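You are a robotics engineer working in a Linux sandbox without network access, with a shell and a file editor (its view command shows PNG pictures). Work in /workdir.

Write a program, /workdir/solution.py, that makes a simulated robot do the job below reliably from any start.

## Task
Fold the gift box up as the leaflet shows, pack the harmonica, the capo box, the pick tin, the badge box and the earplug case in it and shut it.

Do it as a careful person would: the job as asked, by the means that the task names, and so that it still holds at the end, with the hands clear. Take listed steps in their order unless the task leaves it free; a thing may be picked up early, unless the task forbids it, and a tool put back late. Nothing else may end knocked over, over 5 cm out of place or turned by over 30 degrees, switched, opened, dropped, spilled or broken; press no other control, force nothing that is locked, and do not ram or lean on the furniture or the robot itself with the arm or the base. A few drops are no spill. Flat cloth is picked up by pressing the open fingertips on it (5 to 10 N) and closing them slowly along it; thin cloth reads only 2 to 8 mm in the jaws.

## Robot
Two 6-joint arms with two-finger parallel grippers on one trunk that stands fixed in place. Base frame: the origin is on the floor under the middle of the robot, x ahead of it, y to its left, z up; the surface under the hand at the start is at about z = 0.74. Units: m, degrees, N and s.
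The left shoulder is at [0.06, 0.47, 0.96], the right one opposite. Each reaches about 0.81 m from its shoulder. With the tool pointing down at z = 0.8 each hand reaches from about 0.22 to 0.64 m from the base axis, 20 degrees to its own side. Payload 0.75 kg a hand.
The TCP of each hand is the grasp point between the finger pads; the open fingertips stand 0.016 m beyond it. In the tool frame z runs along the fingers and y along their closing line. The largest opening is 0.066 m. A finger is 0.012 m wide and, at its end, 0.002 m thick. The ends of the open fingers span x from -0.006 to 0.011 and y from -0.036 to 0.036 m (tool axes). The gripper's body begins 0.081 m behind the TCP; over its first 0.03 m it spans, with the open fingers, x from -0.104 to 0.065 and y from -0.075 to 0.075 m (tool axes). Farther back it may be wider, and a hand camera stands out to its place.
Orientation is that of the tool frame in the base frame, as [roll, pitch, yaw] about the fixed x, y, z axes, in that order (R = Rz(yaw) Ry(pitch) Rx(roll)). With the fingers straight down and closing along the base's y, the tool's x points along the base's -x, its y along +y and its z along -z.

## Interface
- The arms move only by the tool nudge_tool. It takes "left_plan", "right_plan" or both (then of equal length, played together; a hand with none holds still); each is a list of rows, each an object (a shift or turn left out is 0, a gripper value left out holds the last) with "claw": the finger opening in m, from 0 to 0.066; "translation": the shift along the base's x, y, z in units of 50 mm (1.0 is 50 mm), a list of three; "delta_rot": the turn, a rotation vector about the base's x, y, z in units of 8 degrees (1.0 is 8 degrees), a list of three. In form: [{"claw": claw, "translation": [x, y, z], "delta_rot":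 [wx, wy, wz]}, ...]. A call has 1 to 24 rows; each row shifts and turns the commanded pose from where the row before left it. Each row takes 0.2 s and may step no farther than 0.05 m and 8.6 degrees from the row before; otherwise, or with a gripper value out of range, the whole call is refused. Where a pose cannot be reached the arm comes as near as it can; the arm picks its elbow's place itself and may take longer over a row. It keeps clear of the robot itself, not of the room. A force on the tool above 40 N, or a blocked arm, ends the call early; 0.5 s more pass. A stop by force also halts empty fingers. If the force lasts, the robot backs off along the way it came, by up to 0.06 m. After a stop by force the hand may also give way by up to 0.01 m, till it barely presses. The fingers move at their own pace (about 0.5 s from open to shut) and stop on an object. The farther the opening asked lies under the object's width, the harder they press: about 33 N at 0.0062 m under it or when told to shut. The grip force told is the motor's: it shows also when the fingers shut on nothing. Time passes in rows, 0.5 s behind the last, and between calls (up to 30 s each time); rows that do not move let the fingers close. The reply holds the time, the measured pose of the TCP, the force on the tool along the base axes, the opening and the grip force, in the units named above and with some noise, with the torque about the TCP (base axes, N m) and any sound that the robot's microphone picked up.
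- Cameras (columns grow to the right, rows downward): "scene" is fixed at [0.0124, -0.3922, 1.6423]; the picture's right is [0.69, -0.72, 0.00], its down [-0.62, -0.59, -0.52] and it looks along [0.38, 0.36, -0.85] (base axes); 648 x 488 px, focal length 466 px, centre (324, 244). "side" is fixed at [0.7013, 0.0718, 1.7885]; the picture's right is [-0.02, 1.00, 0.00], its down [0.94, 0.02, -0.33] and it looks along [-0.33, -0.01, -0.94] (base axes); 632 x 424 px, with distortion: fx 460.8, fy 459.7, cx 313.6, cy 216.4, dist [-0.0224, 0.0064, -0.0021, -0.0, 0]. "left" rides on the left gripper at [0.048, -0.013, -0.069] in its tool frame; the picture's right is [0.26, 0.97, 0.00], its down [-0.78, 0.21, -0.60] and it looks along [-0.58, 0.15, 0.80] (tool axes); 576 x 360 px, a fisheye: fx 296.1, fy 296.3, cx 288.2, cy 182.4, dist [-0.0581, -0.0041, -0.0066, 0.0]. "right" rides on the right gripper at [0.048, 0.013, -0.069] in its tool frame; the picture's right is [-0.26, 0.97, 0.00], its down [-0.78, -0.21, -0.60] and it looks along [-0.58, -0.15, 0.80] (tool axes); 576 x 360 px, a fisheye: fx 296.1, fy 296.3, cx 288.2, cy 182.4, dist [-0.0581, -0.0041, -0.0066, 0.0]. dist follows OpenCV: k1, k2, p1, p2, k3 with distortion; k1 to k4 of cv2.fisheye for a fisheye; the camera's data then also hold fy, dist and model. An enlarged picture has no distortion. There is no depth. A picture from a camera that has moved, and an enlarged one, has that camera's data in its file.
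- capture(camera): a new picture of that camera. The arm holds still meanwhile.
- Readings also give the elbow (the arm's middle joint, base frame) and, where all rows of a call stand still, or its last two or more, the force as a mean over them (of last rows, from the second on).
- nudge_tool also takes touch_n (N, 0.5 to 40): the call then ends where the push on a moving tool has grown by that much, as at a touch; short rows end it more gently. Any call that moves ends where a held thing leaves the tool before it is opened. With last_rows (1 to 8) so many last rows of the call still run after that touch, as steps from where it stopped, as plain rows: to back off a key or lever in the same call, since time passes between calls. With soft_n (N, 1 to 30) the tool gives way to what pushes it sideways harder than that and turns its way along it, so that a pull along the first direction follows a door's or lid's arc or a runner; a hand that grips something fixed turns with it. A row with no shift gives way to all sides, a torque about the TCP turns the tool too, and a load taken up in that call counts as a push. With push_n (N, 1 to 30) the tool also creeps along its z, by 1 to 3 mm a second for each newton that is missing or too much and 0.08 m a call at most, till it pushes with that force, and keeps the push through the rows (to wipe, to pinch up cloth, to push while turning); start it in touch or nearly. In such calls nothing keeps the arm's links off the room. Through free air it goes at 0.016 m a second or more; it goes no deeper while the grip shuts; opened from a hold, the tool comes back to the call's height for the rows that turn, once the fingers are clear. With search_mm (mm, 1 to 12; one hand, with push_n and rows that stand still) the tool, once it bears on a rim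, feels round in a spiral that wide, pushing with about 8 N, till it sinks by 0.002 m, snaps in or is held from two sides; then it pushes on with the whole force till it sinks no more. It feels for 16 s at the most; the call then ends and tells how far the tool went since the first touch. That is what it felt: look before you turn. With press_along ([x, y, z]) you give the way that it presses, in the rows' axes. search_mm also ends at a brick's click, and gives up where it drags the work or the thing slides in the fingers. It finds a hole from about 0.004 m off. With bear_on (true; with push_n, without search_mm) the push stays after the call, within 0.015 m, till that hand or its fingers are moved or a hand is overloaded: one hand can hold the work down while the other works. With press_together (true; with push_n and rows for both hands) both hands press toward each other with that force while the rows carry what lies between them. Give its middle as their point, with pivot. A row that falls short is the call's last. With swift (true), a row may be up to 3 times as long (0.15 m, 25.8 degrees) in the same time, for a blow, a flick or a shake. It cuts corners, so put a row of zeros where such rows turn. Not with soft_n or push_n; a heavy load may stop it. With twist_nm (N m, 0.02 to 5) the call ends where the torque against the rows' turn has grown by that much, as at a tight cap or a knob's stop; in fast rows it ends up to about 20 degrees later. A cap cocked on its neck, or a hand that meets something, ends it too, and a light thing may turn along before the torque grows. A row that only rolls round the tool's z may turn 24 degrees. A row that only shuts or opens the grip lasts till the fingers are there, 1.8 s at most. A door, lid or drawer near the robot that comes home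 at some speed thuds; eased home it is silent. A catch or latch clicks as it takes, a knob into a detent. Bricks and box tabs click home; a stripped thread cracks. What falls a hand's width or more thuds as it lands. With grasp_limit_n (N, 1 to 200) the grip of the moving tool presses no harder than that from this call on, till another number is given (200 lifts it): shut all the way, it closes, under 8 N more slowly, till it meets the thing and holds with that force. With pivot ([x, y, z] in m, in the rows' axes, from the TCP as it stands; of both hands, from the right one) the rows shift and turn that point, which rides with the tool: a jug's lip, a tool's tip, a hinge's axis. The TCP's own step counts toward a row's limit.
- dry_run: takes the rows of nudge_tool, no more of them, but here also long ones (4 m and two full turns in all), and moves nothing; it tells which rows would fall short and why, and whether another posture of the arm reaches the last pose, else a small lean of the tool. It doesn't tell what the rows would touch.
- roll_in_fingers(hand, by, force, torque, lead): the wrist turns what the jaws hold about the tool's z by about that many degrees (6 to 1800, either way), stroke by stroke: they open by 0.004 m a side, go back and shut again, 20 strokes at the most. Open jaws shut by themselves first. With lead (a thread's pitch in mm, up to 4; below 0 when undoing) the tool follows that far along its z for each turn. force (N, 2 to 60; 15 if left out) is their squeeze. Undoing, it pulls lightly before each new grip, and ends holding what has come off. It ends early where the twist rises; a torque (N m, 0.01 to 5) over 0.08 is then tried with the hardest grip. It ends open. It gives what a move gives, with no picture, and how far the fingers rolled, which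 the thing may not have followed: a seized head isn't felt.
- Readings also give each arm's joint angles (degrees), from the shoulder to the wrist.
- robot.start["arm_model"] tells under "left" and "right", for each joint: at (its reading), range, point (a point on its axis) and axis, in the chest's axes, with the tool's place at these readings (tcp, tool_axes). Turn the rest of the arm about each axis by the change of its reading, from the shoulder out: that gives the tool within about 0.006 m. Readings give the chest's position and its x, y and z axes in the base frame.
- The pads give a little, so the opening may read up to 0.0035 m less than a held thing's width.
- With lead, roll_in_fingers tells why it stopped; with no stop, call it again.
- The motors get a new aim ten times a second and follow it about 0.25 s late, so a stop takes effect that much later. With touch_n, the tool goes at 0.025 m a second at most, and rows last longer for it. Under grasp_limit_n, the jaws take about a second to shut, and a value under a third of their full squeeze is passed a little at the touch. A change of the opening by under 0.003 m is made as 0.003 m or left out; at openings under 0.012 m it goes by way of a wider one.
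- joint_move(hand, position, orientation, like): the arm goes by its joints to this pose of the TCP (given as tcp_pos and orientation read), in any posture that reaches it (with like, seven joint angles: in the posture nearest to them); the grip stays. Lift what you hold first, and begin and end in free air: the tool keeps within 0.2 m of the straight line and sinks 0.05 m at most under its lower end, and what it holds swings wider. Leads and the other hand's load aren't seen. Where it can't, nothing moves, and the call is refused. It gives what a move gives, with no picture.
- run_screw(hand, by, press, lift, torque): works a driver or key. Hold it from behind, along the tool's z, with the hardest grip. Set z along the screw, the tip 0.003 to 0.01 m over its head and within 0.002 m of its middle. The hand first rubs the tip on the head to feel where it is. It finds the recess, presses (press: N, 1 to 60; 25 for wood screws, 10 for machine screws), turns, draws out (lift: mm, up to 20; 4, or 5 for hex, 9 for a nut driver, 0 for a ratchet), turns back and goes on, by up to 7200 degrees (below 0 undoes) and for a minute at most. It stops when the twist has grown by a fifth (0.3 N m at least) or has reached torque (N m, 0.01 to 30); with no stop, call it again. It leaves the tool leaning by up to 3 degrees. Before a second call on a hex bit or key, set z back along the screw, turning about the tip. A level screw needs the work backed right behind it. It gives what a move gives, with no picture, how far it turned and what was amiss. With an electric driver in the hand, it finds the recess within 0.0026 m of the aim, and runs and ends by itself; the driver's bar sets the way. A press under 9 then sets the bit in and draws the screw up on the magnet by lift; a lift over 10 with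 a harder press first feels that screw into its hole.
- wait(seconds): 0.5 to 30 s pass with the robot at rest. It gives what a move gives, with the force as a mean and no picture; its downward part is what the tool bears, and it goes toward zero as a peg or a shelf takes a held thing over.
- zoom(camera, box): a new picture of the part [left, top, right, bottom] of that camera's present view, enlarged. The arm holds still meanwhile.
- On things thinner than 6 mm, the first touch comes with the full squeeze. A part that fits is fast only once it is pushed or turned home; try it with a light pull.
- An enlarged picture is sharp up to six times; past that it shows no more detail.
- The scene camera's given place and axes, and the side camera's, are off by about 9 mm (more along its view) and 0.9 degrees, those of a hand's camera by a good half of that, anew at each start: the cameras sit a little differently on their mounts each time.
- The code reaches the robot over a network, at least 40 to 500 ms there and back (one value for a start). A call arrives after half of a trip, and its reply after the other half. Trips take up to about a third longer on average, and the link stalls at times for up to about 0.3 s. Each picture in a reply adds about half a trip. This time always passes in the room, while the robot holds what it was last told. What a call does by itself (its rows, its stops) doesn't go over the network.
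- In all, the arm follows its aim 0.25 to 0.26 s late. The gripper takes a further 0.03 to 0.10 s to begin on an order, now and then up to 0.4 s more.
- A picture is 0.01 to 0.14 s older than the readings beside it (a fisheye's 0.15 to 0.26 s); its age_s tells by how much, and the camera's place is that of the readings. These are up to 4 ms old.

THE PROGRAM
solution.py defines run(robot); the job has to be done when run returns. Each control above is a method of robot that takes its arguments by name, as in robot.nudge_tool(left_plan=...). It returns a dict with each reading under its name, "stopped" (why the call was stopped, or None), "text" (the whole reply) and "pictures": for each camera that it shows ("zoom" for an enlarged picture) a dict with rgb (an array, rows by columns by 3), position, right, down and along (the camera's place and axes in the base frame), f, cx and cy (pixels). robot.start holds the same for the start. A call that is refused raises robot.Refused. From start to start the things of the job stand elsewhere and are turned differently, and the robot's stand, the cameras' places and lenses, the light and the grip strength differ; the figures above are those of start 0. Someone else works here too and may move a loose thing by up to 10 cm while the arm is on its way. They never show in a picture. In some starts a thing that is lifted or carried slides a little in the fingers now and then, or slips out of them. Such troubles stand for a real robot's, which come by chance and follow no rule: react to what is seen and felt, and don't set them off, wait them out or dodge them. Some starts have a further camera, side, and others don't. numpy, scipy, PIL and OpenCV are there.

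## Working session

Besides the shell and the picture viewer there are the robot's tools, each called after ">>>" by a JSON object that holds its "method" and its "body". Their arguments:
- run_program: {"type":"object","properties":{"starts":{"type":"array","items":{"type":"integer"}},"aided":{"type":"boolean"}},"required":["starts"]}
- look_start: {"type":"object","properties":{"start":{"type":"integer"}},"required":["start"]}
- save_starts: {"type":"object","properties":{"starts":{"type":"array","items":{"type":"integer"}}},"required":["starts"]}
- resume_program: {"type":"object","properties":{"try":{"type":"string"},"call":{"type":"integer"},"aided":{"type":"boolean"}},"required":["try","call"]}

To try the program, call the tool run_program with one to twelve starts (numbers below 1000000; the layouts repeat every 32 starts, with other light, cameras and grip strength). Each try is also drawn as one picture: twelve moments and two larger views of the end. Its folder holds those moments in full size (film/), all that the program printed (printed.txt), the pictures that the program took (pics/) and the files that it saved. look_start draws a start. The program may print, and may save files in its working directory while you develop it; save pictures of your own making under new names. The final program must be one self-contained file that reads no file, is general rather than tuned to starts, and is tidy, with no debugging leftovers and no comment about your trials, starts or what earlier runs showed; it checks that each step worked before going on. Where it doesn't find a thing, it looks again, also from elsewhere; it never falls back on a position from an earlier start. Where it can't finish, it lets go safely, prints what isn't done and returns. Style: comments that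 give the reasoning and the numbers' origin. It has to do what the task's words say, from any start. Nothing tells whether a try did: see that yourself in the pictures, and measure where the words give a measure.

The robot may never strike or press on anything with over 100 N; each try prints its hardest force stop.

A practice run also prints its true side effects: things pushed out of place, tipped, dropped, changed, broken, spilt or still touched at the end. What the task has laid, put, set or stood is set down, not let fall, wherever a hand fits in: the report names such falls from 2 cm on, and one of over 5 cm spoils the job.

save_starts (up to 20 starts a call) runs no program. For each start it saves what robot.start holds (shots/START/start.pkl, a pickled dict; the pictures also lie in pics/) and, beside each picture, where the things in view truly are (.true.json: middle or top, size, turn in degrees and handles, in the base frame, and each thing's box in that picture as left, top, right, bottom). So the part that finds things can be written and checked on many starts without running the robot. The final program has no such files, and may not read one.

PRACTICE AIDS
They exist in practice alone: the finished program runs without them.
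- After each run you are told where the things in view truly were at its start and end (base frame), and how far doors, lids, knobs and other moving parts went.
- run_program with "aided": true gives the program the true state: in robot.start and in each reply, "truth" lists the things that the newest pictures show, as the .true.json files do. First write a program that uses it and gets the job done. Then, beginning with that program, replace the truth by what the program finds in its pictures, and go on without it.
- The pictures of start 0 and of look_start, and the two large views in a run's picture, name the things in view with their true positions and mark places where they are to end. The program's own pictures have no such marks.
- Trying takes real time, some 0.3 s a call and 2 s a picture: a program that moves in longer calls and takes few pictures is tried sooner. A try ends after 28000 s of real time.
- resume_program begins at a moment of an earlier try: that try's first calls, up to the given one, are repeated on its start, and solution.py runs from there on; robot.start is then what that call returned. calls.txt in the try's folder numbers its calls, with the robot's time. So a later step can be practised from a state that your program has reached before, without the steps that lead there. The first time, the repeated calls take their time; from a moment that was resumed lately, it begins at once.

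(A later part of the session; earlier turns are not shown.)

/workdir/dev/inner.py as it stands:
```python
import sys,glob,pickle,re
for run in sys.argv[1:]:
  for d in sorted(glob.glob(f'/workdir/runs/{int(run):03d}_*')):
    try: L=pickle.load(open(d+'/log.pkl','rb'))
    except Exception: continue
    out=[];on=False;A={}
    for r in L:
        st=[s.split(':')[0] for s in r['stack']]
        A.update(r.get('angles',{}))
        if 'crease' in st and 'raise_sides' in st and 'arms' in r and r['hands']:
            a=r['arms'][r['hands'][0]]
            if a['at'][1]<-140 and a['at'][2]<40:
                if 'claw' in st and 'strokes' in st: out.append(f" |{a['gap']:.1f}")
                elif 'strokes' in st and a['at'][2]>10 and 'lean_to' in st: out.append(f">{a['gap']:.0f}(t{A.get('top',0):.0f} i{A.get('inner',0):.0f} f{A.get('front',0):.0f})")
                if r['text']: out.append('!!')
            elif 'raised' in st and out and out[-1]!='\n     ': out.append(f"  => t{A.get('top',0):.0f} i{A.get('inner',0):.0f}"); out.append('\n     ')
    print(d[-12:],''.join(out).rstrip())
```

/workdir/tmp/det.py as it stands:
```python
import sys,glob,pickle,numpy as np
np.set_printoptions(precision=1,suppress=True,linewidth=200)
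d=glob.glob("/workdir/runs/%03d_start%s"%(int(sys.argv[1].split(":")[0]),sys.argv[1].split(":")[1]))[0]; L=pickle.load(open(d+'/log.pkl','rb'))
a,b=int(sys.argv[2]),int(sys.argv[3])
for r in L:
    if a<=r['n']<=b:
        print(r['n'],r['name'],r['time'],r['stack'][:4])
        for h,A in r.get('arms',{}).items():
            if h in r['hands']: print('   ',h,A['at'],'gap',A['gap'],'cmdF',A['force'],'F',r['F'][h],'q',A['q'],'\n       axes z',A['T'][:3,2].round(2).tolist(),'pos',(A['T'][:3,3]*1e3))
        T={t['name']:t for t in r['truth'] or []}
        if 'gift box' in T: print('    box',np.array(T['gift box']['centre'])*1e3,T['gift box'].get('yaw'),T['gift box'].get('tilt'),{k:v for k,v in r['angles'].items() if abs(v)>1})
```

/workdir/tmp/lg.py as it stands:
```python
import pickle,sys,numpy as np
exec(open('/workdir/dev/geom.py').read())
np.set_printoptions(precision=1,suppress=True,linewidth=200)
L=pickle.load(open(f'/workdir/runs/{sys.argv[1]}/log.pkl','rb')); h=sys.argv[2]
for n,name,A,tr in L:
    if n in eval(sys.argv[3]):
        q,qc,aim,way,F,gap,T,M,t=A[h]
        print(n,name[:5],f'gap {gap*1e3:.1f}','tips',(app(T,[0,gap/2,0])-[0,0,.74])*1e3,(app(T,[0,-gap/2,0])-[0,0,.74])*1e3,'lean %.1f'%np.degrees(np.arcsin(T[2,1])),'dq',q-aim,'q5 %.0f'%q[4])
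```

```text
truly, at the end (base frame, m): gift box middle [0.372, -0.357, 0.741], turned 2.0 degrees; harmonica middle [0.349, -0.393, 0.753], turned 3.0 degrees; gift box inside top [0.372, -0.356, 0.743], turned 2.0 degrees; capo box middle [0.331, -0.32, 0.753], turned 1.0 degrees; pick tin middle [0.417, -0.322, 0.752], turned 0.0 degrees; badge box middle [0.376, -0.266, 0.755], turned -178.0 degrees; earplug case middle [0.458, -0.05, 0.75], turned -60.0 degrees; gift box left lid wing middle [0.272, -0.162, 0.784], turned to 89.8 degrees (shut 90.0, open 0.0); gift box left back ear middle [0.302, -0.284, 0.768], turned to 85.5 degrees (shut 90.0, open 0.0); gift box lid middle [0.364, -0.158, 0.763], turned to -0.6 degrees (shut 90.0, open 0.0); gift box back wall middle [0.368, -0.255, 0.746], turned to 10.4 degrees (shut 90.0, open 0.0); gift box left side middle [0.275, -0.361, 0.768], turned to 89.8 degrees (shut 90.0, open 0.0); gift box lid flap middle [0.361, -0.086, 0.797], turned to 75.6 degrees (shut 90.0, open 0.0); gift box right back ear middle [0.436, -0.283, 0.768], turned to 92.2 degrees (shut 90.0, open 0.0); gift box right lid wing middle [0.454, -0.155, 0.784], turned to 96.3 degrees (shut 90.0, open 0.0); gift box left front ear middle [0.307, -0.433, 0.768], turned to 89.6 degrees (shut 90.0, open 0.0)
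truly, parts that move: gift box left front ear turns from 90 (shut) to 0 (open) degrees: -0 at the start, -78.6 to 143.1 on the way, 89.6 at the end; gift box left side turns from 90 (shut) to 0 (open) degrees: 0 at the start, 0 to 162.5 on the way, 89.8 at the end; gift box front wall turns from 90 (shut) to 0 (open) degrees: -0 at the start, -0.1 to 90.6 on the way, 89.5 at the end; gift box wall top turns from 90 (shut) to 0 (open) degrees: -0 at the start, -1.4 to 93.7 on the way, 93 at the end; gift box left lid wing turns from 90 (shut) to 0 (open) degrees: 0 at the start, 0 to 159.5 on the way, 89.8 at the end; gift box inner wall turns from 90 (shut) to 0 (open) degrees: -0 at the start, -0 to 127.6 on the way, 86.2 at the end; gift box left back ear turns from 90 (shut) to 0 (open) degrees: 0 at the start, -78.8 to 143.2 on the way, 85.5 at the end; gift box lid turns from 90 (shut) to 0 (open) degrees: 0 at the start, -2.7 to 11.4 on the way, -0.6 at the end
[0@0] [1@56] [2@78] stand the near side up: not done yet
[3@336] [4@361] 411 !! ['heard: click, click']
[5@418] [6@451] raise the near wing: not done yet
raise the far wing: not done yet
[7@680] slide the box: not done yet
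[8@743] 757 fit 0.00 moved [0. 0.] off [-0.4 -7.3] -0.1 
[9@767] [10@790] [11@816] 830 fit 0.00 moved [0. 0.] off [ 29.7 152.6] -4.3 
839 fit 0.00 moved [0. 0.] off [ 29.7 152.6] -4.3 
[12@839] move the earplug case: the earplug case is not between the fingers
870 fit 0.00 moved [0. 0.] off [ 29.7 152.6] -4.3 
880 fit 0.00 moved [0. 0.] off [ 29.7 149.6] -6.3 
[13@880] shut the lid: the left hand cannot reach [0.3 0.2 0.7]
894 !! ['stopped in row 1 (right hand): the force on the tool passed ']
shut the lid: not done yet
shut the lid: not done yet
shut the lid: the left hand cannot reach [ 0.4 -0.2  0.8]
shut the lid: not done yet
shut the lid: the left hand cannot reach [ 0.4 -0.2  0.9]
shut the lid: not done yet
TROUBLE shut the box 971 could not shut the lid

start 49: the program ran to its end; ended at 2008 s after 902 calls; force stops 1, the hardest at 176 N; side effects: none; picture: runs/073_start49/film.png
truly, at the start (base frame, m): gift box middle [0.504, -0.024, 0.741], turned 10.0 degrees; harmonica middle [0.528, -0.445, 0.75], turned -8.0 degrees; gift box inside top [0.504, -0.022, 0.743], turned 10.0 degrees; capo box middle [0.563, -0.323, 0.75], turned 151.0 degrees; pick tin middle [0.418, -0.343, 0.749], turned -118.0 degrees; badge box middle [0.428, 0.353, 0.749], turned 91.0 degrees; earplug case middle [0.529, 0.364, 0.75], turned -85.0 degrees; gift box left front ear middle [0.402, -0.147, 0.741], turned to -0.0 degrees (shut 90.0, open 0.0); gift box inner wall middle [0.533, -0.184, 0.741], turned to -0.0 degrees (shut 90.0, open 0.0); gift box wall top middle [0.528, -0.155, 0.741], turned to -0.0 degrees (shut 90.0, open 0.0); gift box left back ear middle [0.365, 0.055, 0.741], turned to 0.0 degrees (shut 90.0, open 0.0); gift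 box front wall middle [0.523, -0.126, 0.741], turned to -0.0 degrees (shut 90.0, open 0.0); gift box left side middle [0.383, -0.046, 0.741], turned to 0.0 degrees (shut 90.0, open 0.0); gift box left lid wing middle [0.357, 0.157, 0.741], turned to 0.0 degrees (shut 90.0, open 0.0); gift box back wall middle [0.486, 0.078, 0.741], turned to -0.0 degrees (shut 90.0, open 0.0); gift box lid middle [0.468, 0.174, 0.741], turned to 0.0 degrees (shut 90.0, open 0.0)
truly, at the end (base frame, m): gift box middle [0.371, -0.018, 0.741], turned -1.0 degrees; harmonica middle [0.344, -0.065, 0.753], turned 1.0 degrees; gift box inside top [0.371, -0.016, 0.743], turned -1.0 degrees; capo box middle [0.337, 0.027, 0.753], turned 176.0 degrees; pick tin middle [0.422, 0.015, 0.752], turned -2.0 degrees; badge box middle [0.337, -0.02, 0.752], turned -1.0 degrees; earplug case middle [0.425, -0.042, 0.753], turned 147.0 degrees; gift box wall top middle [0.369, -0.091, 0.795], turned to 90.4 degrees (shut 90.0, open 0.0); gift box left front ear middle [0.302, -0.089, 0.768], turned to 89.6 degrees (shut 90.0, open 0.0); gift box front wall middle [0.369, -0.094, 0.768], turned to 89.5 degrees (shut 90.0, open 0.0); gift box inner wall middle [0.37, -0.087, 0.768], turned to 88.8 degrees (shut 90.0, open 0.0); gift box lid flap middle [0.37, -0.083, 0.772], turned to 87.3 degrees (shut 90.0, open 0.0); gift box left back ear middle [0.306, 0.057, 0.768], turned to 89.5 degrees (shut 90.0, open 0.0); gift box right front ear middle [0.437, -0.093, 0.768], turned to 89.6 degrees (shut 90.0, open 0.0); gift box back wall middle [0.373, 0.06, 0.768], turned to 87.6 degrees (shut 90.0, open 0.0); gift box left side middle [0.274, -0.015, 0.768], turned to 89.7 degrees (shut 90.0,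 open 0.0)
truly, parts that move: gift box left front ear turns from 90 (shut) to 0 (open) degrees: -0 at the start, -64.1 to 143.7 on the way, 89.6 at the end; gift box inner wall turns from 90 (shut) to 0 (open) degrees: -0 at the start, -0 to 125.8 on the way, 88.8 at the end; gift box wall top turns from 90 (shut) to 0 (open) degrees: -0 at the start, -4.1 to 93.9 on the way, 90.4 at the end; gift box left back ear turns from 90 (shut) to 0 (open) degrees: 0 at the start, -64.4 to 144.9 on the way, 89.5 at the end; gift box front wall turns from 90 (shut) to 0 (open) degrees: -0 at the start, -2.9 to 90.5 on the way, 89.5 at the end; gift box left side turns from 90 (shut) to 0 (open) degrees: 0 at the start, 0 to 158 on the way, 89.7 at the end; gift box left lid wing turns from 90 (shut) to 0 (open) degrees: 0 at the start, -0.8 to 158.2 on the way, 90 at the end; gift box back wall turns from 90 (shut) to 0 (open) degrees: -0 at the start, -3.1 to 90.5 on the way, 87.6 at the end
[0@0] [1@52] [2@72] 218 !! ['stopped in row 2 (right hand): the force on the tool passed ']
raise the inner: stopped in row 2 (right hand): the force on the tool passed its limit at 176 N (the readings are from after the stop); the commanded pose is now the measured one
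raise the inner: not done yet
[3@318] [4@343] 392 !! ['heard: click, click']
[5@398] [6@431] slide the box: not done yet
[7@653] slide the box: not done yet
[8@716] 728 fit 0.00 moved [0. 0.] off [4.2 2. ] 1.9 
[9@737] [10@760] [11@787] [12@813] move the earplug case: the earplug case is not between the fingers
[13@853] DONE 902

start 50: the program ran to its end; ended at 2003 s after 991 calls; force stops 0; side effects: none; picture: runs/073_start50/film.png
truly, at the start (base frame, m): gift box middle [0.376, -0.088, 0.741], turned 19.0 degrees; harmonica middle [0.591, -0.317, 0.75], turned -15.0 degrees; gift box inside top [0.375, -0.086, 0.743], turned 19.0 degrees; capo box middle [0.485, -0.391, 0.75], turned -85.0 degrees; pick tin middle [0.363, -0.396, 0.749], turned 58.0 degrees; badge box middle [0.323, 0.286, 0.749], turned 31.0 degrees; earplug case middle [0.518, 0.291, 0.75], turned -108.0 degrees; gift box back wall middle [0.342, 0.01, 0.741], turned to -0.0 degrees (shut 90.0, open 0.0); gift box lid middle [0.31, 0.102, 0.741], turned to -0.0 degrees (shut 90.0, open 0.0); gift box right back ear middle [0.459, 0.049, 0.741], turned to 0.0 degrees (shut 90.0, open 0.0); gift box right lid wing middle [0.415, 0.142, 0.741], turned to 0.0 degrees (shut 90.0, open 0.0); gift box left back ear middle [0.226, -0.031, 0.741], turned to 0.0 degrees (shut 90.0, open 0.0); gift box inner wall middle [0.429, -0.242, 0.741], turned to -0.0 degrees (shut 90.0, open 0.0); gift box left lid wing middle [0.203, 0.069, 0.741], turned to 0.0 degrees (shut 90.0, open 0.0); gift box right side middle [0.492, -0.048, 0.741], turned to 0.0 degrees (shut 90.0, open 0.0); gift box wall top middle [0.42, -0.214, 0.741], turned to -0.0 degrees (shut 90.0, open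 0.0)
truly, at the end (base frame, m): gift box middle [0.377, -0.01, 0.741], turned 0.0 degrees; harmonica middle [0.35, -0.059, 0.753], turned -1.0 degrees; gift box inside top [0.377, -0.009, 0.743], turned 0.0 degrees; capo box middle [0.341, 0.029, 0.753], turned -179.0 degrees; pick tin middle [0.424, 0.018, 0.752], turned 179.0 degrees; badge box middle [0.35, -0.017, 0.752], turned 178.0 degrees; earplug case middle [0.436, -0.035, 0.753], turned -124.0 degrees; gift box wall top middle [0.378, -0.084, 0.795], turned to 82.4 degrees (shut 90.0, open 0.0); gift box left front ear middle [0.31, -0.084, 0.768], turned to 89.6 degrees (shut 90.0, open 0.0); gift box front wall middle [0.378, -0.087, 0.768], turned to 89.5 degrees (shut 90.0, open 0.0); gift box inner wall middle [0.378, -0.08, 0.769], turned to 96.8 degrees (shut 90.0, open 0.0); gift box lid flap middle [0.377, -0.076, 0.772], turned to 87.3 degrees (shut 90.0, open 0.0); gift box left back ear middle [0.309, 0.063, 0.768], turned to 89.4 degrees (shut 90.0, open 0.0); gift box back wall middle [0.377, 0.067, 0.768], turned to 87.6 degrees (shut 90.0, open 0.0); gift box right front ear middle [0.445, -0.083, 0.768], turned to 89.6 degrees (shut 90.0, open 0.0); gift box right back ear middle [0.444, 0.064, 0.768], turned to 89.5 degrees (shut 90.0, open 0.0)
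truly, parts that move: gift box back wall turns from 90 (shut) to 0 (open) degrees: -0 at the start, -2.1 to 90.6 on the way, 87.6 at the end; gift box lid turns from 90 (shut) to 0 (open) degrees: -0 at the start, -0.7 to 92.3 on the way, 92.3 at the end; gift box right back ear turns from 90 (shut) to 0 (open) degrees: 0 at the start, -70.9 to 157 on the way, 89.5 at the end; gift box right lid wing turns from 90 (shut) to 0 (open) degrees: 0 at the start, 0 to 162.3 on the way, 96.5 at the end; gift box left back ear turns from 90 (shut) to 0 (open) degrees: 0 at the start, -59.8 to 135.7 on the way, 89.4 at the end; gift box inner wall turns from 90 (shut) to 0 (open) degrees: -0 at the start, -0 to 125.8 on the way, 96.8 at the end; gift box left lid wing turns from 90 (shut) to 0 (open) degrees: 0 at the start, 0 to 158.3 on the way, 89.6 at the end; gift box right side turns from 90 (shut) to 0 (open) degrees: 0 at the start, 0 to 160 on the way, 89.4 at the end
[0@0] [1@60] [2@144] slide the box: not done yet
slide the box: not done yet
slide the box: not done yet
slide the box: not done yet
[3@442] [4@467] 516 !! ['heard: click, click']
[5@522] [6@555] raise the near wing: not done yet
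raise the far wing: not done yet
[7@777] [8@823] 836 fit 0.00 moved [0. 0.] off [ 3.4 -2.1] 0.2 
[9@844] [10@867] [11@893] [12@920] [13@942] DONE 991

start 53: the program ran to its end; ended at 1942 s after 930 calls; force stops 0; side effects: none; picture: runs/073_start53/film.png
truly, at the start (base frame, m): gift box middle [0.465, -0.058, 0.741], turned 7.0 degrees; harmonica middle [0.62, -0.331, 0.75], turned 37.0 degrees; gift box inside top [0.465, -0.056, 0.743], turned 7.0 degrees; capo box middle [0.359, -0.414, 0.75], turned 85.0 degrees; pick tin middle [0.452, -0.371, 0.749], turned 171.0 degrees; badge box middle [0.493, 0.349, 0.749], turned -172.0 degrees; earplug case middle [0.333, 0.372, 0.75], turned -48.0 degrees; gift box inner wall middle [0.486, -0.219, 0.741], turned to -0.0 degrees (shut 90.0, open 0.0); gift box wall top middle [0.482, -0.19, 0.741], turned to -0.0 degrees (shut 90.0, open 0.0); gift box left lid wing middle [0.329, 0.131, 0.741], turned to 0.0 degrees (shut 90.0, open 0.0); gift box left back ear middle [0.331, 0.028, 0.741], turned to 0.0 degrees (shut 90.0, open 0.0); gift box front wall middle [0.478, -0.161, 0.741], turned to -0.0 degrees (shut 90.0, open 0.0); gift box lid middle [0.44, 0.142, 0.741], turned to 0.0 degrees (shut 90.0, open 0.0); gift box back wall middle [0.453, 0.044, 0.741], turned to -0.0 degrees (shut 90.0, open 0.0); gift box left front ear middle [0.356, -0.175, 0.741], turned to -0.0 degrees (shut 90.0, open 0.0); gift box left side middle [0.343, -0.073, 0.741], turned to 0.0 degrees (shut 90.0, open 0.0)
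truly, at the end (base frame, m): gift box middle [0.385, -0.017, 0.741], turned -3.0 degrees; harmonica middle [0.35, -0.057, 0.753], turned 0.0 degrees; gift box inside top [0.385, -0.016, 0.743], turned -3.0 degrees; capo box middle [0.348, 0.035, 0.753], turned -1.0 degrees; pick tin middle [0.432, 0.011, 0.752], turned -5.0 degrees; badge box middle [0.354, -0.017, 0.752], turned 177.0 degrees; earplug case middle [0.432, -0.044, 0.753], turned 76.0 degrees; gift box wall top middle [0.381, -0.091, 0.794], turned to 90.7 degrees (shut 90.0, open 0.0); gift box left front ear middle [0.314, -0.088, 0.768], turned to 89.6 degrees (shut 90.0, open 0.0); gift box front wall middle [0.381, -0.094, 0.768], turned to 89.5 degrees (shut 90.0, open 0.0); gift box inner wall middle [0.382, -0.087, 0.768], turned to 88.5 degrees (shut 90.0, open 0.0); gift box lid flap middle [0.382, -0.083, 0.772], turned to 87.3 degrees (shut 90.0, open 0.0); gift box left back ear middle [0.321, 0.059, 0.768], turned to 89.5 degrees (shut 90.0, open 0.0); gift box right front ear middle [0.449, -0.094, 0.768], turned to 89.6 degrees (shut 90.0, open 0.0); gift box back wall middle [0.388, 0.06, 0.768], turned to 87.7 degrees (shut 90.0, open 0.0)
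truly, parts that move: gift box inner wall turns from 90 (shut) to 0 (open) degrees: -0 at the start, -0 to 125.5 on the way, 88.5 at the end; gift box wall top turns from 90 (shut) to 0 (open) degrees: -0 at the start, -4.6 to 93.8 on the way, 90.7 at the end; gift box left lid wing turns from 90 (shut) to 0 (open) degrees: 0 at the start, -0.1 to 158.1 on the way, 89.1 at the end; gift box left back ear turns from 90 (shut) to 0 (open) degrees: 0 at the start, -65.2 to 141.3 on the way, 89.5 at the end; gift box front wall turns from 90 (shut) to 0 (open) degrees: -0 at the start, -2.9 to 90.5 on the way, 89.5 at the end; gift box lid turns from 90 (shut) to 0 (open) degrees: 0 at the start, -0.8 to 92.5 on the way, 92.5 at the end; gift box back wall turns from 90 (shut) to 0 (open) degrees: -0 at the start, -1.7 to 90.6 on the way, 87.7 at the end; gift box left front ear turns from 90 (shut) to 0 (open) degrees: -0 at the start, -64.9 to 143.7 on the way, 89.6 at the end
[0@0] [1@60] [2@102] raise the near side: not done yet
raise the far side: not done yet
raise the inner: not done yet
slide the box: not done yet
[3@394] [4@419] 467 !! ['heard: click, click']
[5@473] [6@506] [7@716] [8@762] 773 fit 0.00 moved [0. 0.] off [5.7 0.7] 0.7 
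[9@783] [10@807] [11@834] [12@858] 881 fit 0.59 moved [13.4 -3.5] off [ 5.2 -0. ] 2.1 
[13@881] DONE 930

start 54: the program ran to its end; ended at 1856 s after 904 calls; force stops 1, the hardest at 40 N; side effects: none; picture: runs/073_start54/film.png
truly, at the start (base frame, m): gift box middle [0.416, -0.112, 0.741], turned 22.0 degrees; harmonica middle [0.612, -0.356, 0.75], turned -111.0 degrees; gift box inside top [0.415, -0.11, 0.743], turned 22.0 degrees; capo box middle [0.471, -0.401, 0.75], turned 64.0 degrees; pick tin middle [0.376, -0.442, 0.749], turned 51.0 degrees; badge box middle [0.342, 0.383, 0.749], turned 129.0 degrees; earplug case middle [0.573, 0.208, 0.75], turned -147.0 degrees; gift box left lid wing middle [0.235, 0.035, 0.741], turned to 0.0 degrees (shut 90.0, open 0.0); gift box lid middle [0.34, 0.074, 0.741], turned to 0.0 degrees (shut 90.0, open 0.0); gift box inner wall middle [0.478, -0.262, 0.741], turned to -0.0 degrees (shut 90.0, open 0.0); gift box lid flap middle [0.305, 0.161, 0.741], turned to 0.0 degrees (shut 90.0, open 0.0); gift box back wall middle [0.377, -0.016, 0.741], turned to -0.0 degrees (shut 90.0, open 0.0); gift box left back ear middle [0.263, -0.064, 0.741], turned to 0.0 degrees (shut 90.0, open 0.0); gift box wall top middle [0.466, -0.235, 0.741], turned to -0.0 degrees (shut 90.0, open 0.0); gift box left front ear middle [0.341, -0.253, 0.741], turned to -0.0 degrees (shut 90.0, open 0.0); gift box front wall middle [0.455, -0.208, 0.741], turned to -0.0 degrees (shut 90.0, open 0.0)
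truly, at the end (base frame, m): gift box middle [0.366, -0.015, 0.741], turned -1.0 degrees; harmonica middle [0.347, -0.057, 0.753], turned -178.0 degrees; gift box inside top [0.366, -0.014, 0.743], turned -1.0 degrees; capo box middle [0.334, 0.032, 0.753], turned 0.0 degrees; pick tin middle [0.411, 0.021, 0.752], turned 179.0 degrees; badge box middle [0.335, -0.016, 0.752], turned -1.0 degrees; earplug case middle [0.424, -0.042, 0.753], turned -159.0 degrees; gift box wall top middle [0.365, -0.089, 0.795], turned to 90.0 degrees (shut 90.0, open 0.0); gift box left front ear middle [0.298, -0.088, 0.768], turned to 89.6 degrees (shut 90.0, open 0.0); gift box front wall middle [0.365, -0.092, 0.768], turned to 89.5 degrees (shut 90.0, open 0.0); gift box inner wall middle [0.365, -0.085, 0.768], turned to 89.2 degrees (shut 90.0, open 0.0); gift box lid flap middle [0.365, -0.081, 0.772], turned to 87.4 degrees (shut 90.0, open 0.0); gift box left back ear middle [0.3, 0.059, 0.768], turned to 89.4 degrees (shut 90.0, open 0.0); gift box back wall middle [0.367, 0.062, 0.768], turned to 87.6 degrees (shut 90.0, open 0.0); gift box right front ear middle [0.433, -0.09, 0.768], turned to 89.6 degrees (shut 90.0, open 0.0); gift box right back ear middle [0.435, 0.057, 0.768], turned to 89.5 degrees (shut 90.0, open 0.0)
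truly, parts that move: gift box left lid wing turns from 90 (shut) to 0 (open) degrees: 0 at the start, 0 to 157.1 on the way, 89.5 at the end; gift box lid turns from 90 (shut) to 0 (open) degrees: 0 at the start, -0.5 to 92.4 on the way, 92.3 at the end; gift box inner wall turns from 90 (shut) to 0 (open) degrees: -0 at the start, -0 to 127 on the way, 89.2 at the end; gift box lid flap turns from 90 (shut) to 0 (open) degrees: 0 at the start, 0 to 128.2 on the way, 87.4 at the end; gift box back wall turns from 90 (shut) to 0 (open) degrees: -0 at the start, -1.8 to 90.6 on the way, 87.6 at the end; gift box left back ear turns from 90 (shut) to 0 (open) degrees: 0 at the start, -66.7 to 138.5 on the way, 89.4 at the end; gift box wall top turns from 90 (shut) to 0 (open) degrees: -0 at the start, -0.1 to 93.1 on the way, 90 at the end; gift box left front ear turns from 90 (shut) to 0 (open) degrees: -0 at the start, -66.4 to 143.1 on the way, 89.6 at the end
[0@0] [1@68] [2@112] 155 !! ['stopped in row 2 (right hand): the force on the tool passed ']
raise the near side: stopped in row 2 (right hand): the force on the tool passed its limit at 40 N (the readings are from after the stop); the commanded pose is now the measured one
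raise the near side: not done yet
[3@347] [4@372] 421 !! ['heard: click, click']
[5@427] [6@460] raise the far wing: not done yet
[7@686] [8@732] [9@757] [10@782] [11@808] [12@832] [13@855] DONE 904

start 56: the program ran to its end; ended at 2171 s after 873 calls; force stops 0; side effects: none; picture: runs/073_start56/film.png
truly, at the start (base frame, m): gift box middle [0.458, -0.068, 0.741], turned -13.0 degrees; harmonica middle [0.586, -0.312, 0.75], turned 12.0 degrees; gift box inside top [0.459, -0.066, 0.743], turned -13.0 degrees; capo box middle [0.698, -0.431, 0.75], turned 20.0 degrees; pick tin middle [0.484, -0.401, 0.749], turned 142.0 degrees; badge box middle [0.471, 0.347, 0.749], turned 137.0 degrees; earplug case middle [0.609, 0.317, 0.75], turned -131.0 degrees; gift box left lid wing middle [0.394, 0.156, 0.741], turned to 0.0 degrees (shut 90.0, open 0.0); gift box left back ear middle [0.361, 0.059, 0.741], turned to 0.0 degrees (shut 90.0, open 0.0); gift box lid middle [0.502, 0.129, 0.741], turned to 0.0 degrees (shut 90.0, open 0.0); gift box back wall middle [0.481, 0.033, 0.741], turned to -0.0 degrees (shut 90.0, open 0.0); gift box lid flap middle [0.523, 0.22, 0.741], turned to 0.0 degrees (shut 90.0, open 0.0); gift box inner wall middle [0.423, -0.226, 0.741], turned to -0.0 degrees (shut 90.0, open 0.0); gift box wall top middle [0.429, -0.198, 0.741], turned to -0.0 degrees (shut 90.0, open 0.0); gift box left side middle [0.338, -0.041, 0.741], turned to 0.0 degrees (shut 90.0, open 0.0); gift box front wall middle [0.436, -0.169, 0.741], turned to -0.0 degrees (shut 90.0, open 0.0)
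truly, at the end (base frame, m): gift box middle [0.373, -0.008, 0.741], turned 0.0 degrees; harmonica middle [0.347, -0.051, 0.753], turned 0.0 degrees; gift box inside top [0.373, -0.007, 0.743], turned 0.0 degrees; capo box middle [0.342, 0.036, 0.753], turned 1.0 degrees; pick tin middle [0.421, 0.023, 0.752], turned 0.0 degrees; badge box middle [0.343, -0.012, 0.752], turned -179.0 degrees; earplug case middle [0.426, -0.032, 0.753], turned -160.0 degrees; gift box wall top middle [0.374, -0.082, 0.794], turned to 90.5 degrees (shut 90.0, open 0.0); gift box left front ear middle [0.306, -0.082, 0.768], turned to 89.6 degrees (shut 90.0, open 0.0); gift box front wall middle [0.374, -0.085, 0.768], turned to 89.5 degrees (shut 90.0, open 0.0); gift box inner wall middle [0.373, -0.078, 0.768], turned to 88.7 degrees (shut 90.0, open 0.0); gift box lid flap middle [0.373, -0.073, 0.772], turned to 87.3 degrees (shut 90.0, open 0.0); gift box left back ear middle [0.306, 0.065, 0.768], turned to 89.4 degrees (shut 90.0, open 0.0); gift box back wall middle [0.373, 0.069, 0.768], turned to 87.6 degrees (shut 90.0, open 0.0); gift box right front ear middle [0.441, -0.081, 0.768], turned to 89.6 degrees (shut 90.0, open 0.0); gift box right back ear middle [0.44, 0.065, 0.768], turned to 89.5 degrees (shut 90.0, open 0.0)
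truly, parts that move: gift box left lid wing turns from 90 (shut) to 0 (open) degrees: 0 at the start, 0 to 156.9 on the way, 88.9 at the end; gift box left back ear turns from 90 (shut) to 0 (open) degrees: 0 at the start, -69 to 140.6 on the way, 89.4 at the end; gift box lid turns from 90 (shut) to 0 (open) degrees: 0 at the start, -0.8 to 92.4 on the way, 92.4 at the end; gift box back wall turns from 90 (shut) to 0 (open) degrees: -0 at the start, -2.1 to 91 on the way, 87.6 at the end; gift box lid flap turns from 90 (shut) to 0 (open) degrees: 0 at the start, 0 to 127.9 on the way, 87.3 at the end; gift box inner wall turns from 90 (shut) to 0 (open) degrees: -0 at the start, -0 to 126.3 on the way, 88.7 at the end; gift box wall top turns from 90 (shut) to 0 (open) degrees: -0 at the start, -2.4 to 93.9 on the way, 90.5 at the end; gift box left side turns from 90 (shut) to 0 (open) degrees: 0 at the start, 0 to 159.4 on the way, 89.3 at the end
[0@0] [1@52] [2@100] [3@325] [4@350] 398 !! ['heard: click, click']
[5@404] [6@437] raise the near wing: not done yet
[7@663] [8@709] [9@730] [10@753] [11@778] [12@802] [13@824] DONE 873

start 58: the program ran to its end; ended at 1970 s after 942 calls; force stops 1, the hardest at 40 N; side effects: none; picture: runs/073_start58/film.png
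truly, at the start (base frame, m): gift box middle [0.417, -0.044, 0.741], turned 19.0 degrees; harmonica middle [0.599, -0.434, 0.75], turned -175.0 degrees; gift box inside top [0.417, -0.043, 0.743], turned 19.0 degrees; capo box middle [0.711, -0.323, 0.75], turned 78.0 degrees; pick tin middle [0.58, -0.311, 0.749], turned -17.0 degrees; badge box middle [0.513, 0.322, 0.749], turned -178.0 degrees; earplug case middle [0.439, 0.408, 0.75], turned -167.0 degrees; gift box lid middle [0.351, 0.146, 0.741], turned to -0.0 degrees (shut 90.0, open 0.0); gift box back wall middle [0.384, 0.053, 0.741], turned to -0.0 degrees (shut 90.0, open 0.0); gift box left lid wing middle [0.244, 0.112, 0.741], turned to 0.0 degrees (shut 90.0, open 0.0); gift box left back ear middle [0.268, 0.012, 0.741], turned to 0.0 degrees (shut 90.0, open 0.0); gift box lid flap middle [0.321, 0.234, 0.741], turned to 0.0 degrees (shut 90.0, open 0.0); gift box right lid wing middle [0.456, 0.186, 0.741], turned to 0.0 degrees (shut 90.0, open 0.0); gift box right back ear middle [0.5, 0.093, 0.741], turned to 0.0 degrees (shut 90.0, open 0.0); gift box left side middle [0.301, -0.085, 0.741], turned to 0.0 degrees (shut 90.0, open 0.0); gift box left front ear middle [0.335, -0.182, 0.741], turned to -0.0 degrees (shut 90.0, open 0.0)
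truly, at the end (base frame, m): gift box middle [0.374, -0.017, 0.741], turned 0.0 degrees; harmonica middle [0.342, -0.058, 0.753], turned -180.0 degrees; gift box inside top [0.374, -0.015, 0.743], turned 0.0 degrees; capo box middle [0.338, 0.032, 0.753], turned 0.0 degrees; pick tin middle [0.422, 0.01, 0.752], turned 0.0 degrees; badge box middle [0.34, -0.019, 0.752], turned 0.0 degrees; earplug case middle [0.43, -0.042, 0.753], turned 109.0 degrees; gift box wall top middle [0.374, -0.091, 0.795], turned to 90.5 degrees (shut 90.0, open 0.0); gift box left front ear middle [0.307, -0.091, 0.768], turned to 89.6 degrees (shut 90.0, open 0.0); gift box front wall middle [0.374, -0.094, 0.768], turned to 89.5 degrees (shut 90.0, open 0.0); gift box inner wall middle [0.374, -0.087, 0.768], turned to 88.7 degrees (shut 90.0, open 0.0); gift box lid flap middle [0.374, -0.082, 0.772], turned to 87.3 degrees (shut 90.0, open 0.0); gift box left back ear middle [0.307, 0.056, 0.768], turned to 89.4 degrees (shut 90.0, open 0.0); gift box right front ear middle [0.442, -0.091, 0.768], turned to 89.6 degrees (shut 90.0, open 0.0); gift box back wall middle [0.374, 0.061, 0.768], turned to 87.6 degrees (shut 90.0, open 0.0); gift box left side middle [0.277, -0.017, 0.768], turned to 89.3 degrees (shut 90.0, open 0.0)
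truly, parts that move: gift box lid turns from 90 (shut) to 0 (open) degrees: -0 at the start, -0.6 to 92.4 on the way, 92.4 at the end; gift box back wall turns from 90 (shut) to 0 (open) degrees: -0 at the start, -1.8 to 90.5 on the way, 87.6 at the end; gift box left lid wing turns from 90 (shut) to 0 (open) degrees: 0 at the start, 0 to 159.4 on the way, 90.3 at the end; gift box left back ear turns from 90 (shut) to 0 (open) degrees: 0 at the start, -60.6 to 140.8 on the way, 89.4 at the end; gift box lid flap turns from 90 (shut) to 0 (open) degrees: 0 at the start, 0 to 127.3 on the way, 87.3 at the end; gift box right lid wing turns from 90 (shut) to 0 (open) degrees: 0 at the start, 0 to 161.9 on the way, 96.3 at the end; gift box right back ear turns from 90 (shut) to 0 (open) degrees: 0 at the start, -69.4 to 153.3 on the way, 91.2 at the end; gift box left side turns from 90 (shut) to 0 (open) degrees: 0 at the start, 0 to 156.8 on the way, 89.3 at the end
[0@0] [1@52] [2@76] slide the box: not done yet
slide the box: not done yet
156 !! ['stopped in row 3 (right hand): the force on the tool passed ']
raise the near side: stopped in row 3 (right hand): the force on the tool passed its limit at 40 N (the readings are from after the stop); the commanded pose is now the measured one
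raise the near side: not done yet
raise the near side: the right hand cannot reach [ 0.4 -0.1  0.8]
raise the near side: not done yet
[3@366] [4@391] 439 !! ['heard: click, click']
[5@446] [6@479] raise the far wing: not done yet
[7@705] [8@751] [9@772] move the capo box: the capo box is not between the fingers
[10@823] [11@847] [12@871] [13@892] DONE 942
```

```bash
cd /workdir && python3 dev/inner.py 73; python3 tmp/det.py 73:49 214 219
```

```text
/073_start37  |52.1>51(t9 i23 f-0) |52.1>50(t8 i42 f-0) |49.8>48(t6 i53 f-0) |45.5>44(t3 i64 f-0) |42.9>41(t2 i70 f-0)  => t0 i34
/073_start43 
/073_start46  |53.1>52(t11 i22 f-0) |53.2>51(t10 i38 f-0) |51.7>49(t7 i50 f-0) |48.3>45(t6 i60 f-0) |44.7>42(t3 i69 f-0)  => t0 i33
/073_start47  |52.6>52(t10 i24 f-0) |52.6>51(t9 i40 f-0) |51.5>48(t6 i53 f-0) |47.2>44(t4 i63 f-0) |43.3>41(t3 i69 f-0)  => t0 i34
/073_start49  |52.9>52(t9 i23 f-0) |52.9>51(t9 i39 f-0) |50.7>48(t6 i53 f-0) |47.4>44(t5 i64 f-0)!!  => t-1 i24
      |48.5>43(t2 i65 f-0) |42.5>38(t6 i76 f-0)  => t0 i38
/073_start50  |54.2>53(t12 i21 f-0) |54.7>53(t11 i37 f-0) |53.9>51(t10 i48 f-0) |51.0>48(t8 i57 f-0) |48.5>44(t6 i66 f-0)  => t0 i32
/073_start51  |55.2>54(t13 i20 f-0) |54.5>53(t12 i36 f-0) |53.6>51(t9 i48 f-0) |50.8>48(t8 i56 f-0) |48.3>44(t7 i67 f-0)  => t0 i33
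/073_start53  |54.9>54(t13 i20 f-0) |54.7>53(t12 i36 f-0) |53.9>52(t10 i47 f-0) |51.7>48(t8 i57 f-0) |44.4>38(t-5 i9 f-3)  => t-2 i19
      |50.7>48(t6 i58 f-0) |47.9>44(t5 i69 f-0) |44.5>37(t11 i77 f-0) |41.1>36(t10 i79 f-0)  => t0 i42
/073_start54  |53.4>52(t10 i22 f-0) |53.4>51(t9 i39 f-0) |51.9>50(t7 i51 f-0) |48.4>45(t4 i63 f-0) |44.7>36(t6 i77 f-0)  => t0 i39
/073_start55  |52.5>51(t9 i24 f-0) |52.0>50(t8 i41 f-0) |51.0>49(t5 i53 f-0) |47.5>45(t4 i63 f-0) |44.5>41(t2 i71 f-0)  => t0 i35
/073_start56  |52.4>52(t9 i25 f-0) |52.6>51(t8 i41 f-0) |50.7>48(t6 i54 f-0) |46.8>43(t5 i64 f-0) |43.1>38(t6 i75 f-0)  => t0 i38
/073_start58  |54.0>53(t12 i22 f-0) |54.9>53(t12 i37 f-0) |54.0>51(t10 i49 f-0) |50.7>47(t7 i59 f-0) |48.0>44(t5 i68 f-0)  => t0 i33
214 nudge_tool 430.4 ['line:463', 'lean_to:1177', 'strokes:1206', 'action:1223']
    right [   1.8 -160.2    4.7] gap 47.0 cmdF [ -0.  -0. -15.] F [-8.3, -15.6, 22.5] q [ 42.4  29.1 112.1  -3.1  41.5  45.2] 
       axes z [-0.01, -0.02, -1.0] pos [ 342.  -217.3  744.6]
    box [344. -64. 742.] -2.0 0 {'inner': 25.6, 'near side': 52.5, 'far side': 56.7}
215 nudge_tool 434.6 ['line:463', 'lean_to:1177', 'strokes:1208', 'action:1223']
    right [   2.3 -151.7   20.2] gap 44.0 cmdF [ -0.  -0. -15.] F [-14.2, -19.9, 21.6] q [ 54.9  49.4  79.8 -24.5  89.2  66.1] 
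       axes z [-0.02, -0.67, -0.74] pos [ 342.9 -208.8  760.1]
    box [344. -64. 742.] -2.0 0 {'inner': 64.4, 'top': 4.8, 'near side': 52.5, 'far side': 56.7}
216 nudge_tool 435.7 ['strokes:1215', 'action:1223', 'crease:1234', 'raise_sides:1766']
    right [   2.3 -151.7   20.7] gap 45.900000000000006 cmdF [-0. -0. -3.] F [-11.2, -15.5, 11.6] q [ 54.9  49.5  79.6 -24.5  89.6  66.1] 
       axes z [-0.02, -0.67, -0.74] pos [ 342.8 -208.9  760.6]
    box [344. -63. 742.] -2.0 0 {'inner': 61.0, 'top': 5.6, 'near side': 52.5, 'far side': 56.7}
217 nudge_tool 438.2 ['line:463', 'lean_to:1177', 'strokes:1216', 'action:1223']
    right [   2.8 -163.3    4.5] gap 64.8 cmdF [-0. -0. -3.] F [9.8, 10.3, -4.8] q [ 42.   28.6 113.   -3.6  40.3  44.7] 
       axes z [0.0, -0.01, -1.0] pos [ 343.  -220.5  744.4]
    box [344. -58. 742.] -2.0 0 {'inner': 31.4, 'near side': 52.5, 'far side': 56.7}
218 nudge_tool 439.8 ['push:467', 'strokes:1219', 'action:1223', 'crease:1234']
    right [  -3.2 -159.8    4.6] gap 64.8 cmdF [0. 0. 0.] F [-1.0, -2.6, -3.5] q [ 42.4  28.3 113.6  -1.7  39.8  42.9] 
       axes z [-0.01, 0.0, -1.0] pos [ 337.1 -216.7  744.5]
    box [304. -49. 749.] 10.0 2 {'inner': 15.2, 'top': -4.1, 'front': -2.9, 'near side': 67.4, 'back': -3.1, 'far side': 55.0}
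219 nudge_tool 440.9 ['push:467', 'back_off:986', 'crease:1234', 'raise_sides:1766']
    right [  -3.3 -159.8    5. ] gap 64.8 cmdF [0. 0. 0.] F [-1.7, -2.6, -3.0] q [ 42.4  28.3 113.6  -1.6  40.   42.6] 
       axes z [-0.01, 0.01, -1.0] pos [ 337.  -216.7  744.9]
    box [304. -49. 749.] 9.0 2 {'inner': 17.4, 'top': -3.4, 'front': -2.3, 'near side': 66.6, 'back': -3.0, 'far side': 55.0}
```

```bash
cd /workdir && python3 lg.py 073:46 800 842 | cut -c1-260; python3 lg.py 073:43 78 125 | cut -c1-220
```

```text
/workdir/runs/073_start46 1 971
800 bring/carry r[-63 -417 9] e[2 -1 1] g62 near front ear:90 front:90 top:91 near wing:90 inner:89 flap:72 far wing:97 far front ear:90 <gift 377 -8 741 1 0> 
801 carry/settle r[-65 -416 6] e[-1 0 -1] g62  
802 carry/claw r[-67 -416 5] e[-2 0 -3] g39  
803 carry/go r[45 11 91] e[-4 -19 19] g39 near side:90 near back ear:86 back:42 far back ear:92 far side:90 <pick 419 5 835 -6 12> 
804 carry/go r[51 30 76] e[2 1 3] g39  <pick 424 25 819 1 12> 
805 carry/wait  
806 bring/carry  fit 0.92 moved [-2.4 -0.9] off [-4.4 -5.7] -1.5 
807 bring/carry r[49 28 26] e[0 -1 -1] g39  <pick 421 21 770 -1 12> 
808 carry/settle r[50 30 26] e[1 0 -1] g39  
809 carry/settle r[49 31 27] e[0 1 0] g39  
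810 bring/carry r[50 31 17] e[1 2 2] g39  <pick 421 24 761 0 12> 
811 carry/claw r[50 31 15] e[1 1 0] g48  <pick 422 25 752 0 0> 
812 bring/carry r[48 29 69] e[-1 -0 -3] g48  
813 go/claw r[48 30 73] e[-1 1 0] g66  
814 view_of/go r[26 -4 90] e[3 -0 3] g66  
815 view_of/wait  
816 seek/view_of  fit 0.86 moved [ 2.1 -0.7] off [-2.3 -6.4] -0.3  | pick tin 0.79 [420.5  18.5] off [-1.5 -6.5] -6
817 view_of/park r[-111 -383 240] e[-2 2 -0] g66  
818 view_of/go l[106 422 89] e[-2 -1 -2] g66  
819 view_of/wait  
820 seek/view_of   | badge box 0.88 [513.8 405.3] off [ 5.8 -7.7] -1
821 go/claw l[107 422 88] e[-1 -1 -2] g56  
822 carry/go l[142 418 33] e[-2 0 0] g56  
823 carry/settle l[141 418 30] e[-3 0 -2] g56  
824 carry/settle l[144 417 32] e[0 -1 -1] g56  <work 875 520 760 -86 0> 
825 bring/carry l[146 417 10] e[3 -1 2] g56  <work 875 520 800 -95 0> 
826 carry/settle l[144 419 7] e[-0 1 -1] g56  
827 carry/claw l[142 419 5] e[-2 1 -3] g33  <work 875 520 760 -86 0> 
828 carry/go l[-25 -3 71] e[5 -1 0] g33 lid:-3 back:26 flap:76 <gift 345 -167 741 5 0> <harm 325 -210 753 6 0> <capo 305 -130 753 5 0> <pick 387 -132 752 3 0> <badg 354 -12 817 -178 0> 
829 carry/wait  
830 bring/carry  fit 0.00 moved [0. 0.] off [ 29.7 152.6] -4.3 
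831 bring/carry l[-28 -7 30] e[2 -5 7] g33 back:16 <badg 351 -16 776 -178 1> 
832 carry/settle l[-30 -3 24] e[0 -1 1] g33 back:12 <badg 349 -12 769 -177 1> 
833 bring/carry l[-31 0 11] e[-1 2 0] g33 back:4 <badg 348 -10 757 -178 1> 
834 carry/claw l[-32 2 9] e[-2 4 -2] g42  
835 bring/carry l[-31 -3 70] e[-1 -1 -1] g42  
836 view_of/park l[-101 413 239] e[-1 -2 -1] g42  
837 view_of/go r[-49 -31 92] e[0 1 2] g66  
838 view_of/wait  
839 seek/view_of  fit 0.00 moved [0. 0.] off [ 29.7 152.6] -4.3  | badge box 0.73 [347.8 -12.7] off [-0.2 -3.7] 0
840 view_of/park r[-113 -382 239] e[-4 2 -1] g66  
841 go/claw l[-103 414 239] e[-3 -2 -2] g66  
842 view_of/go l[189 340 92] e[-2 0 1] g66  
/workdir/runs/073_start43 1 182
78 make_room  <gift 341 -51 741 25 0> fit 0.99 moved [ 0.8 -2.1] off [ 1.3 -1.8] 0.0 
79 go/claw l[123 442 239] e[-3 0 -2] g0  
80 hold/go l[37 296 11] e[-3 0 -1] g0  
81 drag/hold l[39 297 3] e[-2 1 1] g0  
82 hold/push l[39 297 3] e[-1 1 1] g0  
83 go/claw r[2 -126 131] e[1 2 1] g0  
84 hold/go r[-10 -166 14] e[2 -0 2] g0  
85 drag/hold r[-11 -166 3] e[1 -0 1] g0  
86 hold/push r[-11 -166 2] e[1 -0 -0] g0  
87 slide/drag l[39 296 3] e[-1 1 1] g0 r[-11 -166 2] e[1 -0 -0] g0  
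88 slide/drag l[205 227 4] e[-23 5 2] g0 r[-15 -178 2] e[1 5 0] g0  <gift 358 -56 742 19 0> 
89 slide/drag l[229 212 5] e[5 2 3] g0 r[-15 -179 2] e[1 3 -0] g0  
90 slide/drag l[228 214 4] e[3 2 2] g0 r[-15 -179 2] e[1 3 -0] g0  
91 seen_there/rise l[43 297 23] e[3 2 1] g0  
92 seen_there/rise r[-14 -167 18] e[-2 -2 -4] g0  <gift 358 -60 742 18 0> 
93 seen_there/park l[-148 460 240] e[-3 0 -2] g0  
94 go/claw r[-14 -167 20] e[-2 -2 -2] g66  
95 seen_there/go r[-0 -129 129] e[-0 1 -1] g66  
96 seen_there/wait  
97 slide/seen_there  fit 1.00 moved [-54.7  -1.3] off [ 2.3 -1.3] 0.4 
98 hold/go l[37 295 13] e[-3 -1 1] g0  
99 drag/hold l[38 298 3] e[-3 2 1] g0  
100 hold/push l[38 297 3] e[-3 2 1] g0  
101 go/claw r[12 -137 133] e[0 3 3] g0  
102 hold/go r[-11 -165 12] e[1 0 -0] g0  
103 drag/hold r[-12 -167 3] e[1 -1 1] g0  
104 hold/push r[-13 -167 2] e[0 -2 0] g0  
105 slide/drag l[38 297 3] e[-2 2 1] g0 r[-13 -167 2] e[0 -2 0] g0  
106 slide/drag l[191 251 4] e[7 2 2] g0 r[-12 -170 2] e[0 -1 0] g0  <gift 375 -60 742 13 0> 
107 slide/drag l[189 252 4] e[5 2 2] g0 r[-12 -170 2] e[0 -1 0] g0  
108 seen_there/rise l[44 297 23] e[4 2 1] g0  
109 seen_there/rise r[-12 -167 20] e[0 -2 -2] g0  
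110 seen_there/park l[-145 460 242] e[-0 -0 0] g0  
111 go/claw r[-11 -166 23] e[1 -1 1] g66  
112 seen_there/go r[-0 -130 128] e[-0 -0 -2] g66  
113 seen_there/wait  
114 slide/seen_there  fit 1.00 moved [-38.1  -2.5] off [ 1.9 -2.5] 0.3 
115 hold/go l[40 294 12] e[0 -1 -0] g0  
116 drag/hold l[40 294 3] e[0 -1 1] g0  
117 hold/push l[40 294 2] e[0 -1 0] g0  
118 go/claw r[8 -131 132] e[-0 1 2] g0  
119 hold/go r[-14 -166 12] e[2 -1 0] g0  
120 drag/hold r[-15 -166 3] e[1 -1 1] g0  
121 hold/push r[-15 -166 2] e[1 -1 0] g0  
122 slide/drag l[40 294 2] e[1 -1 0] g0 r[-14 -166 2] e[1 -1 0] g0  
123 slide/drag l[153 272 4] e[8 3 2] g0 r[-14 -166 2] e[1 -2 0] g0  
124 slide/drag l[151 272 3] e[6 2 1] g0 r[-15 -166 2] e[1 -2 0] g0  
125 seen_there/rise l[45 297 22] e[5 2 0] g0  
```

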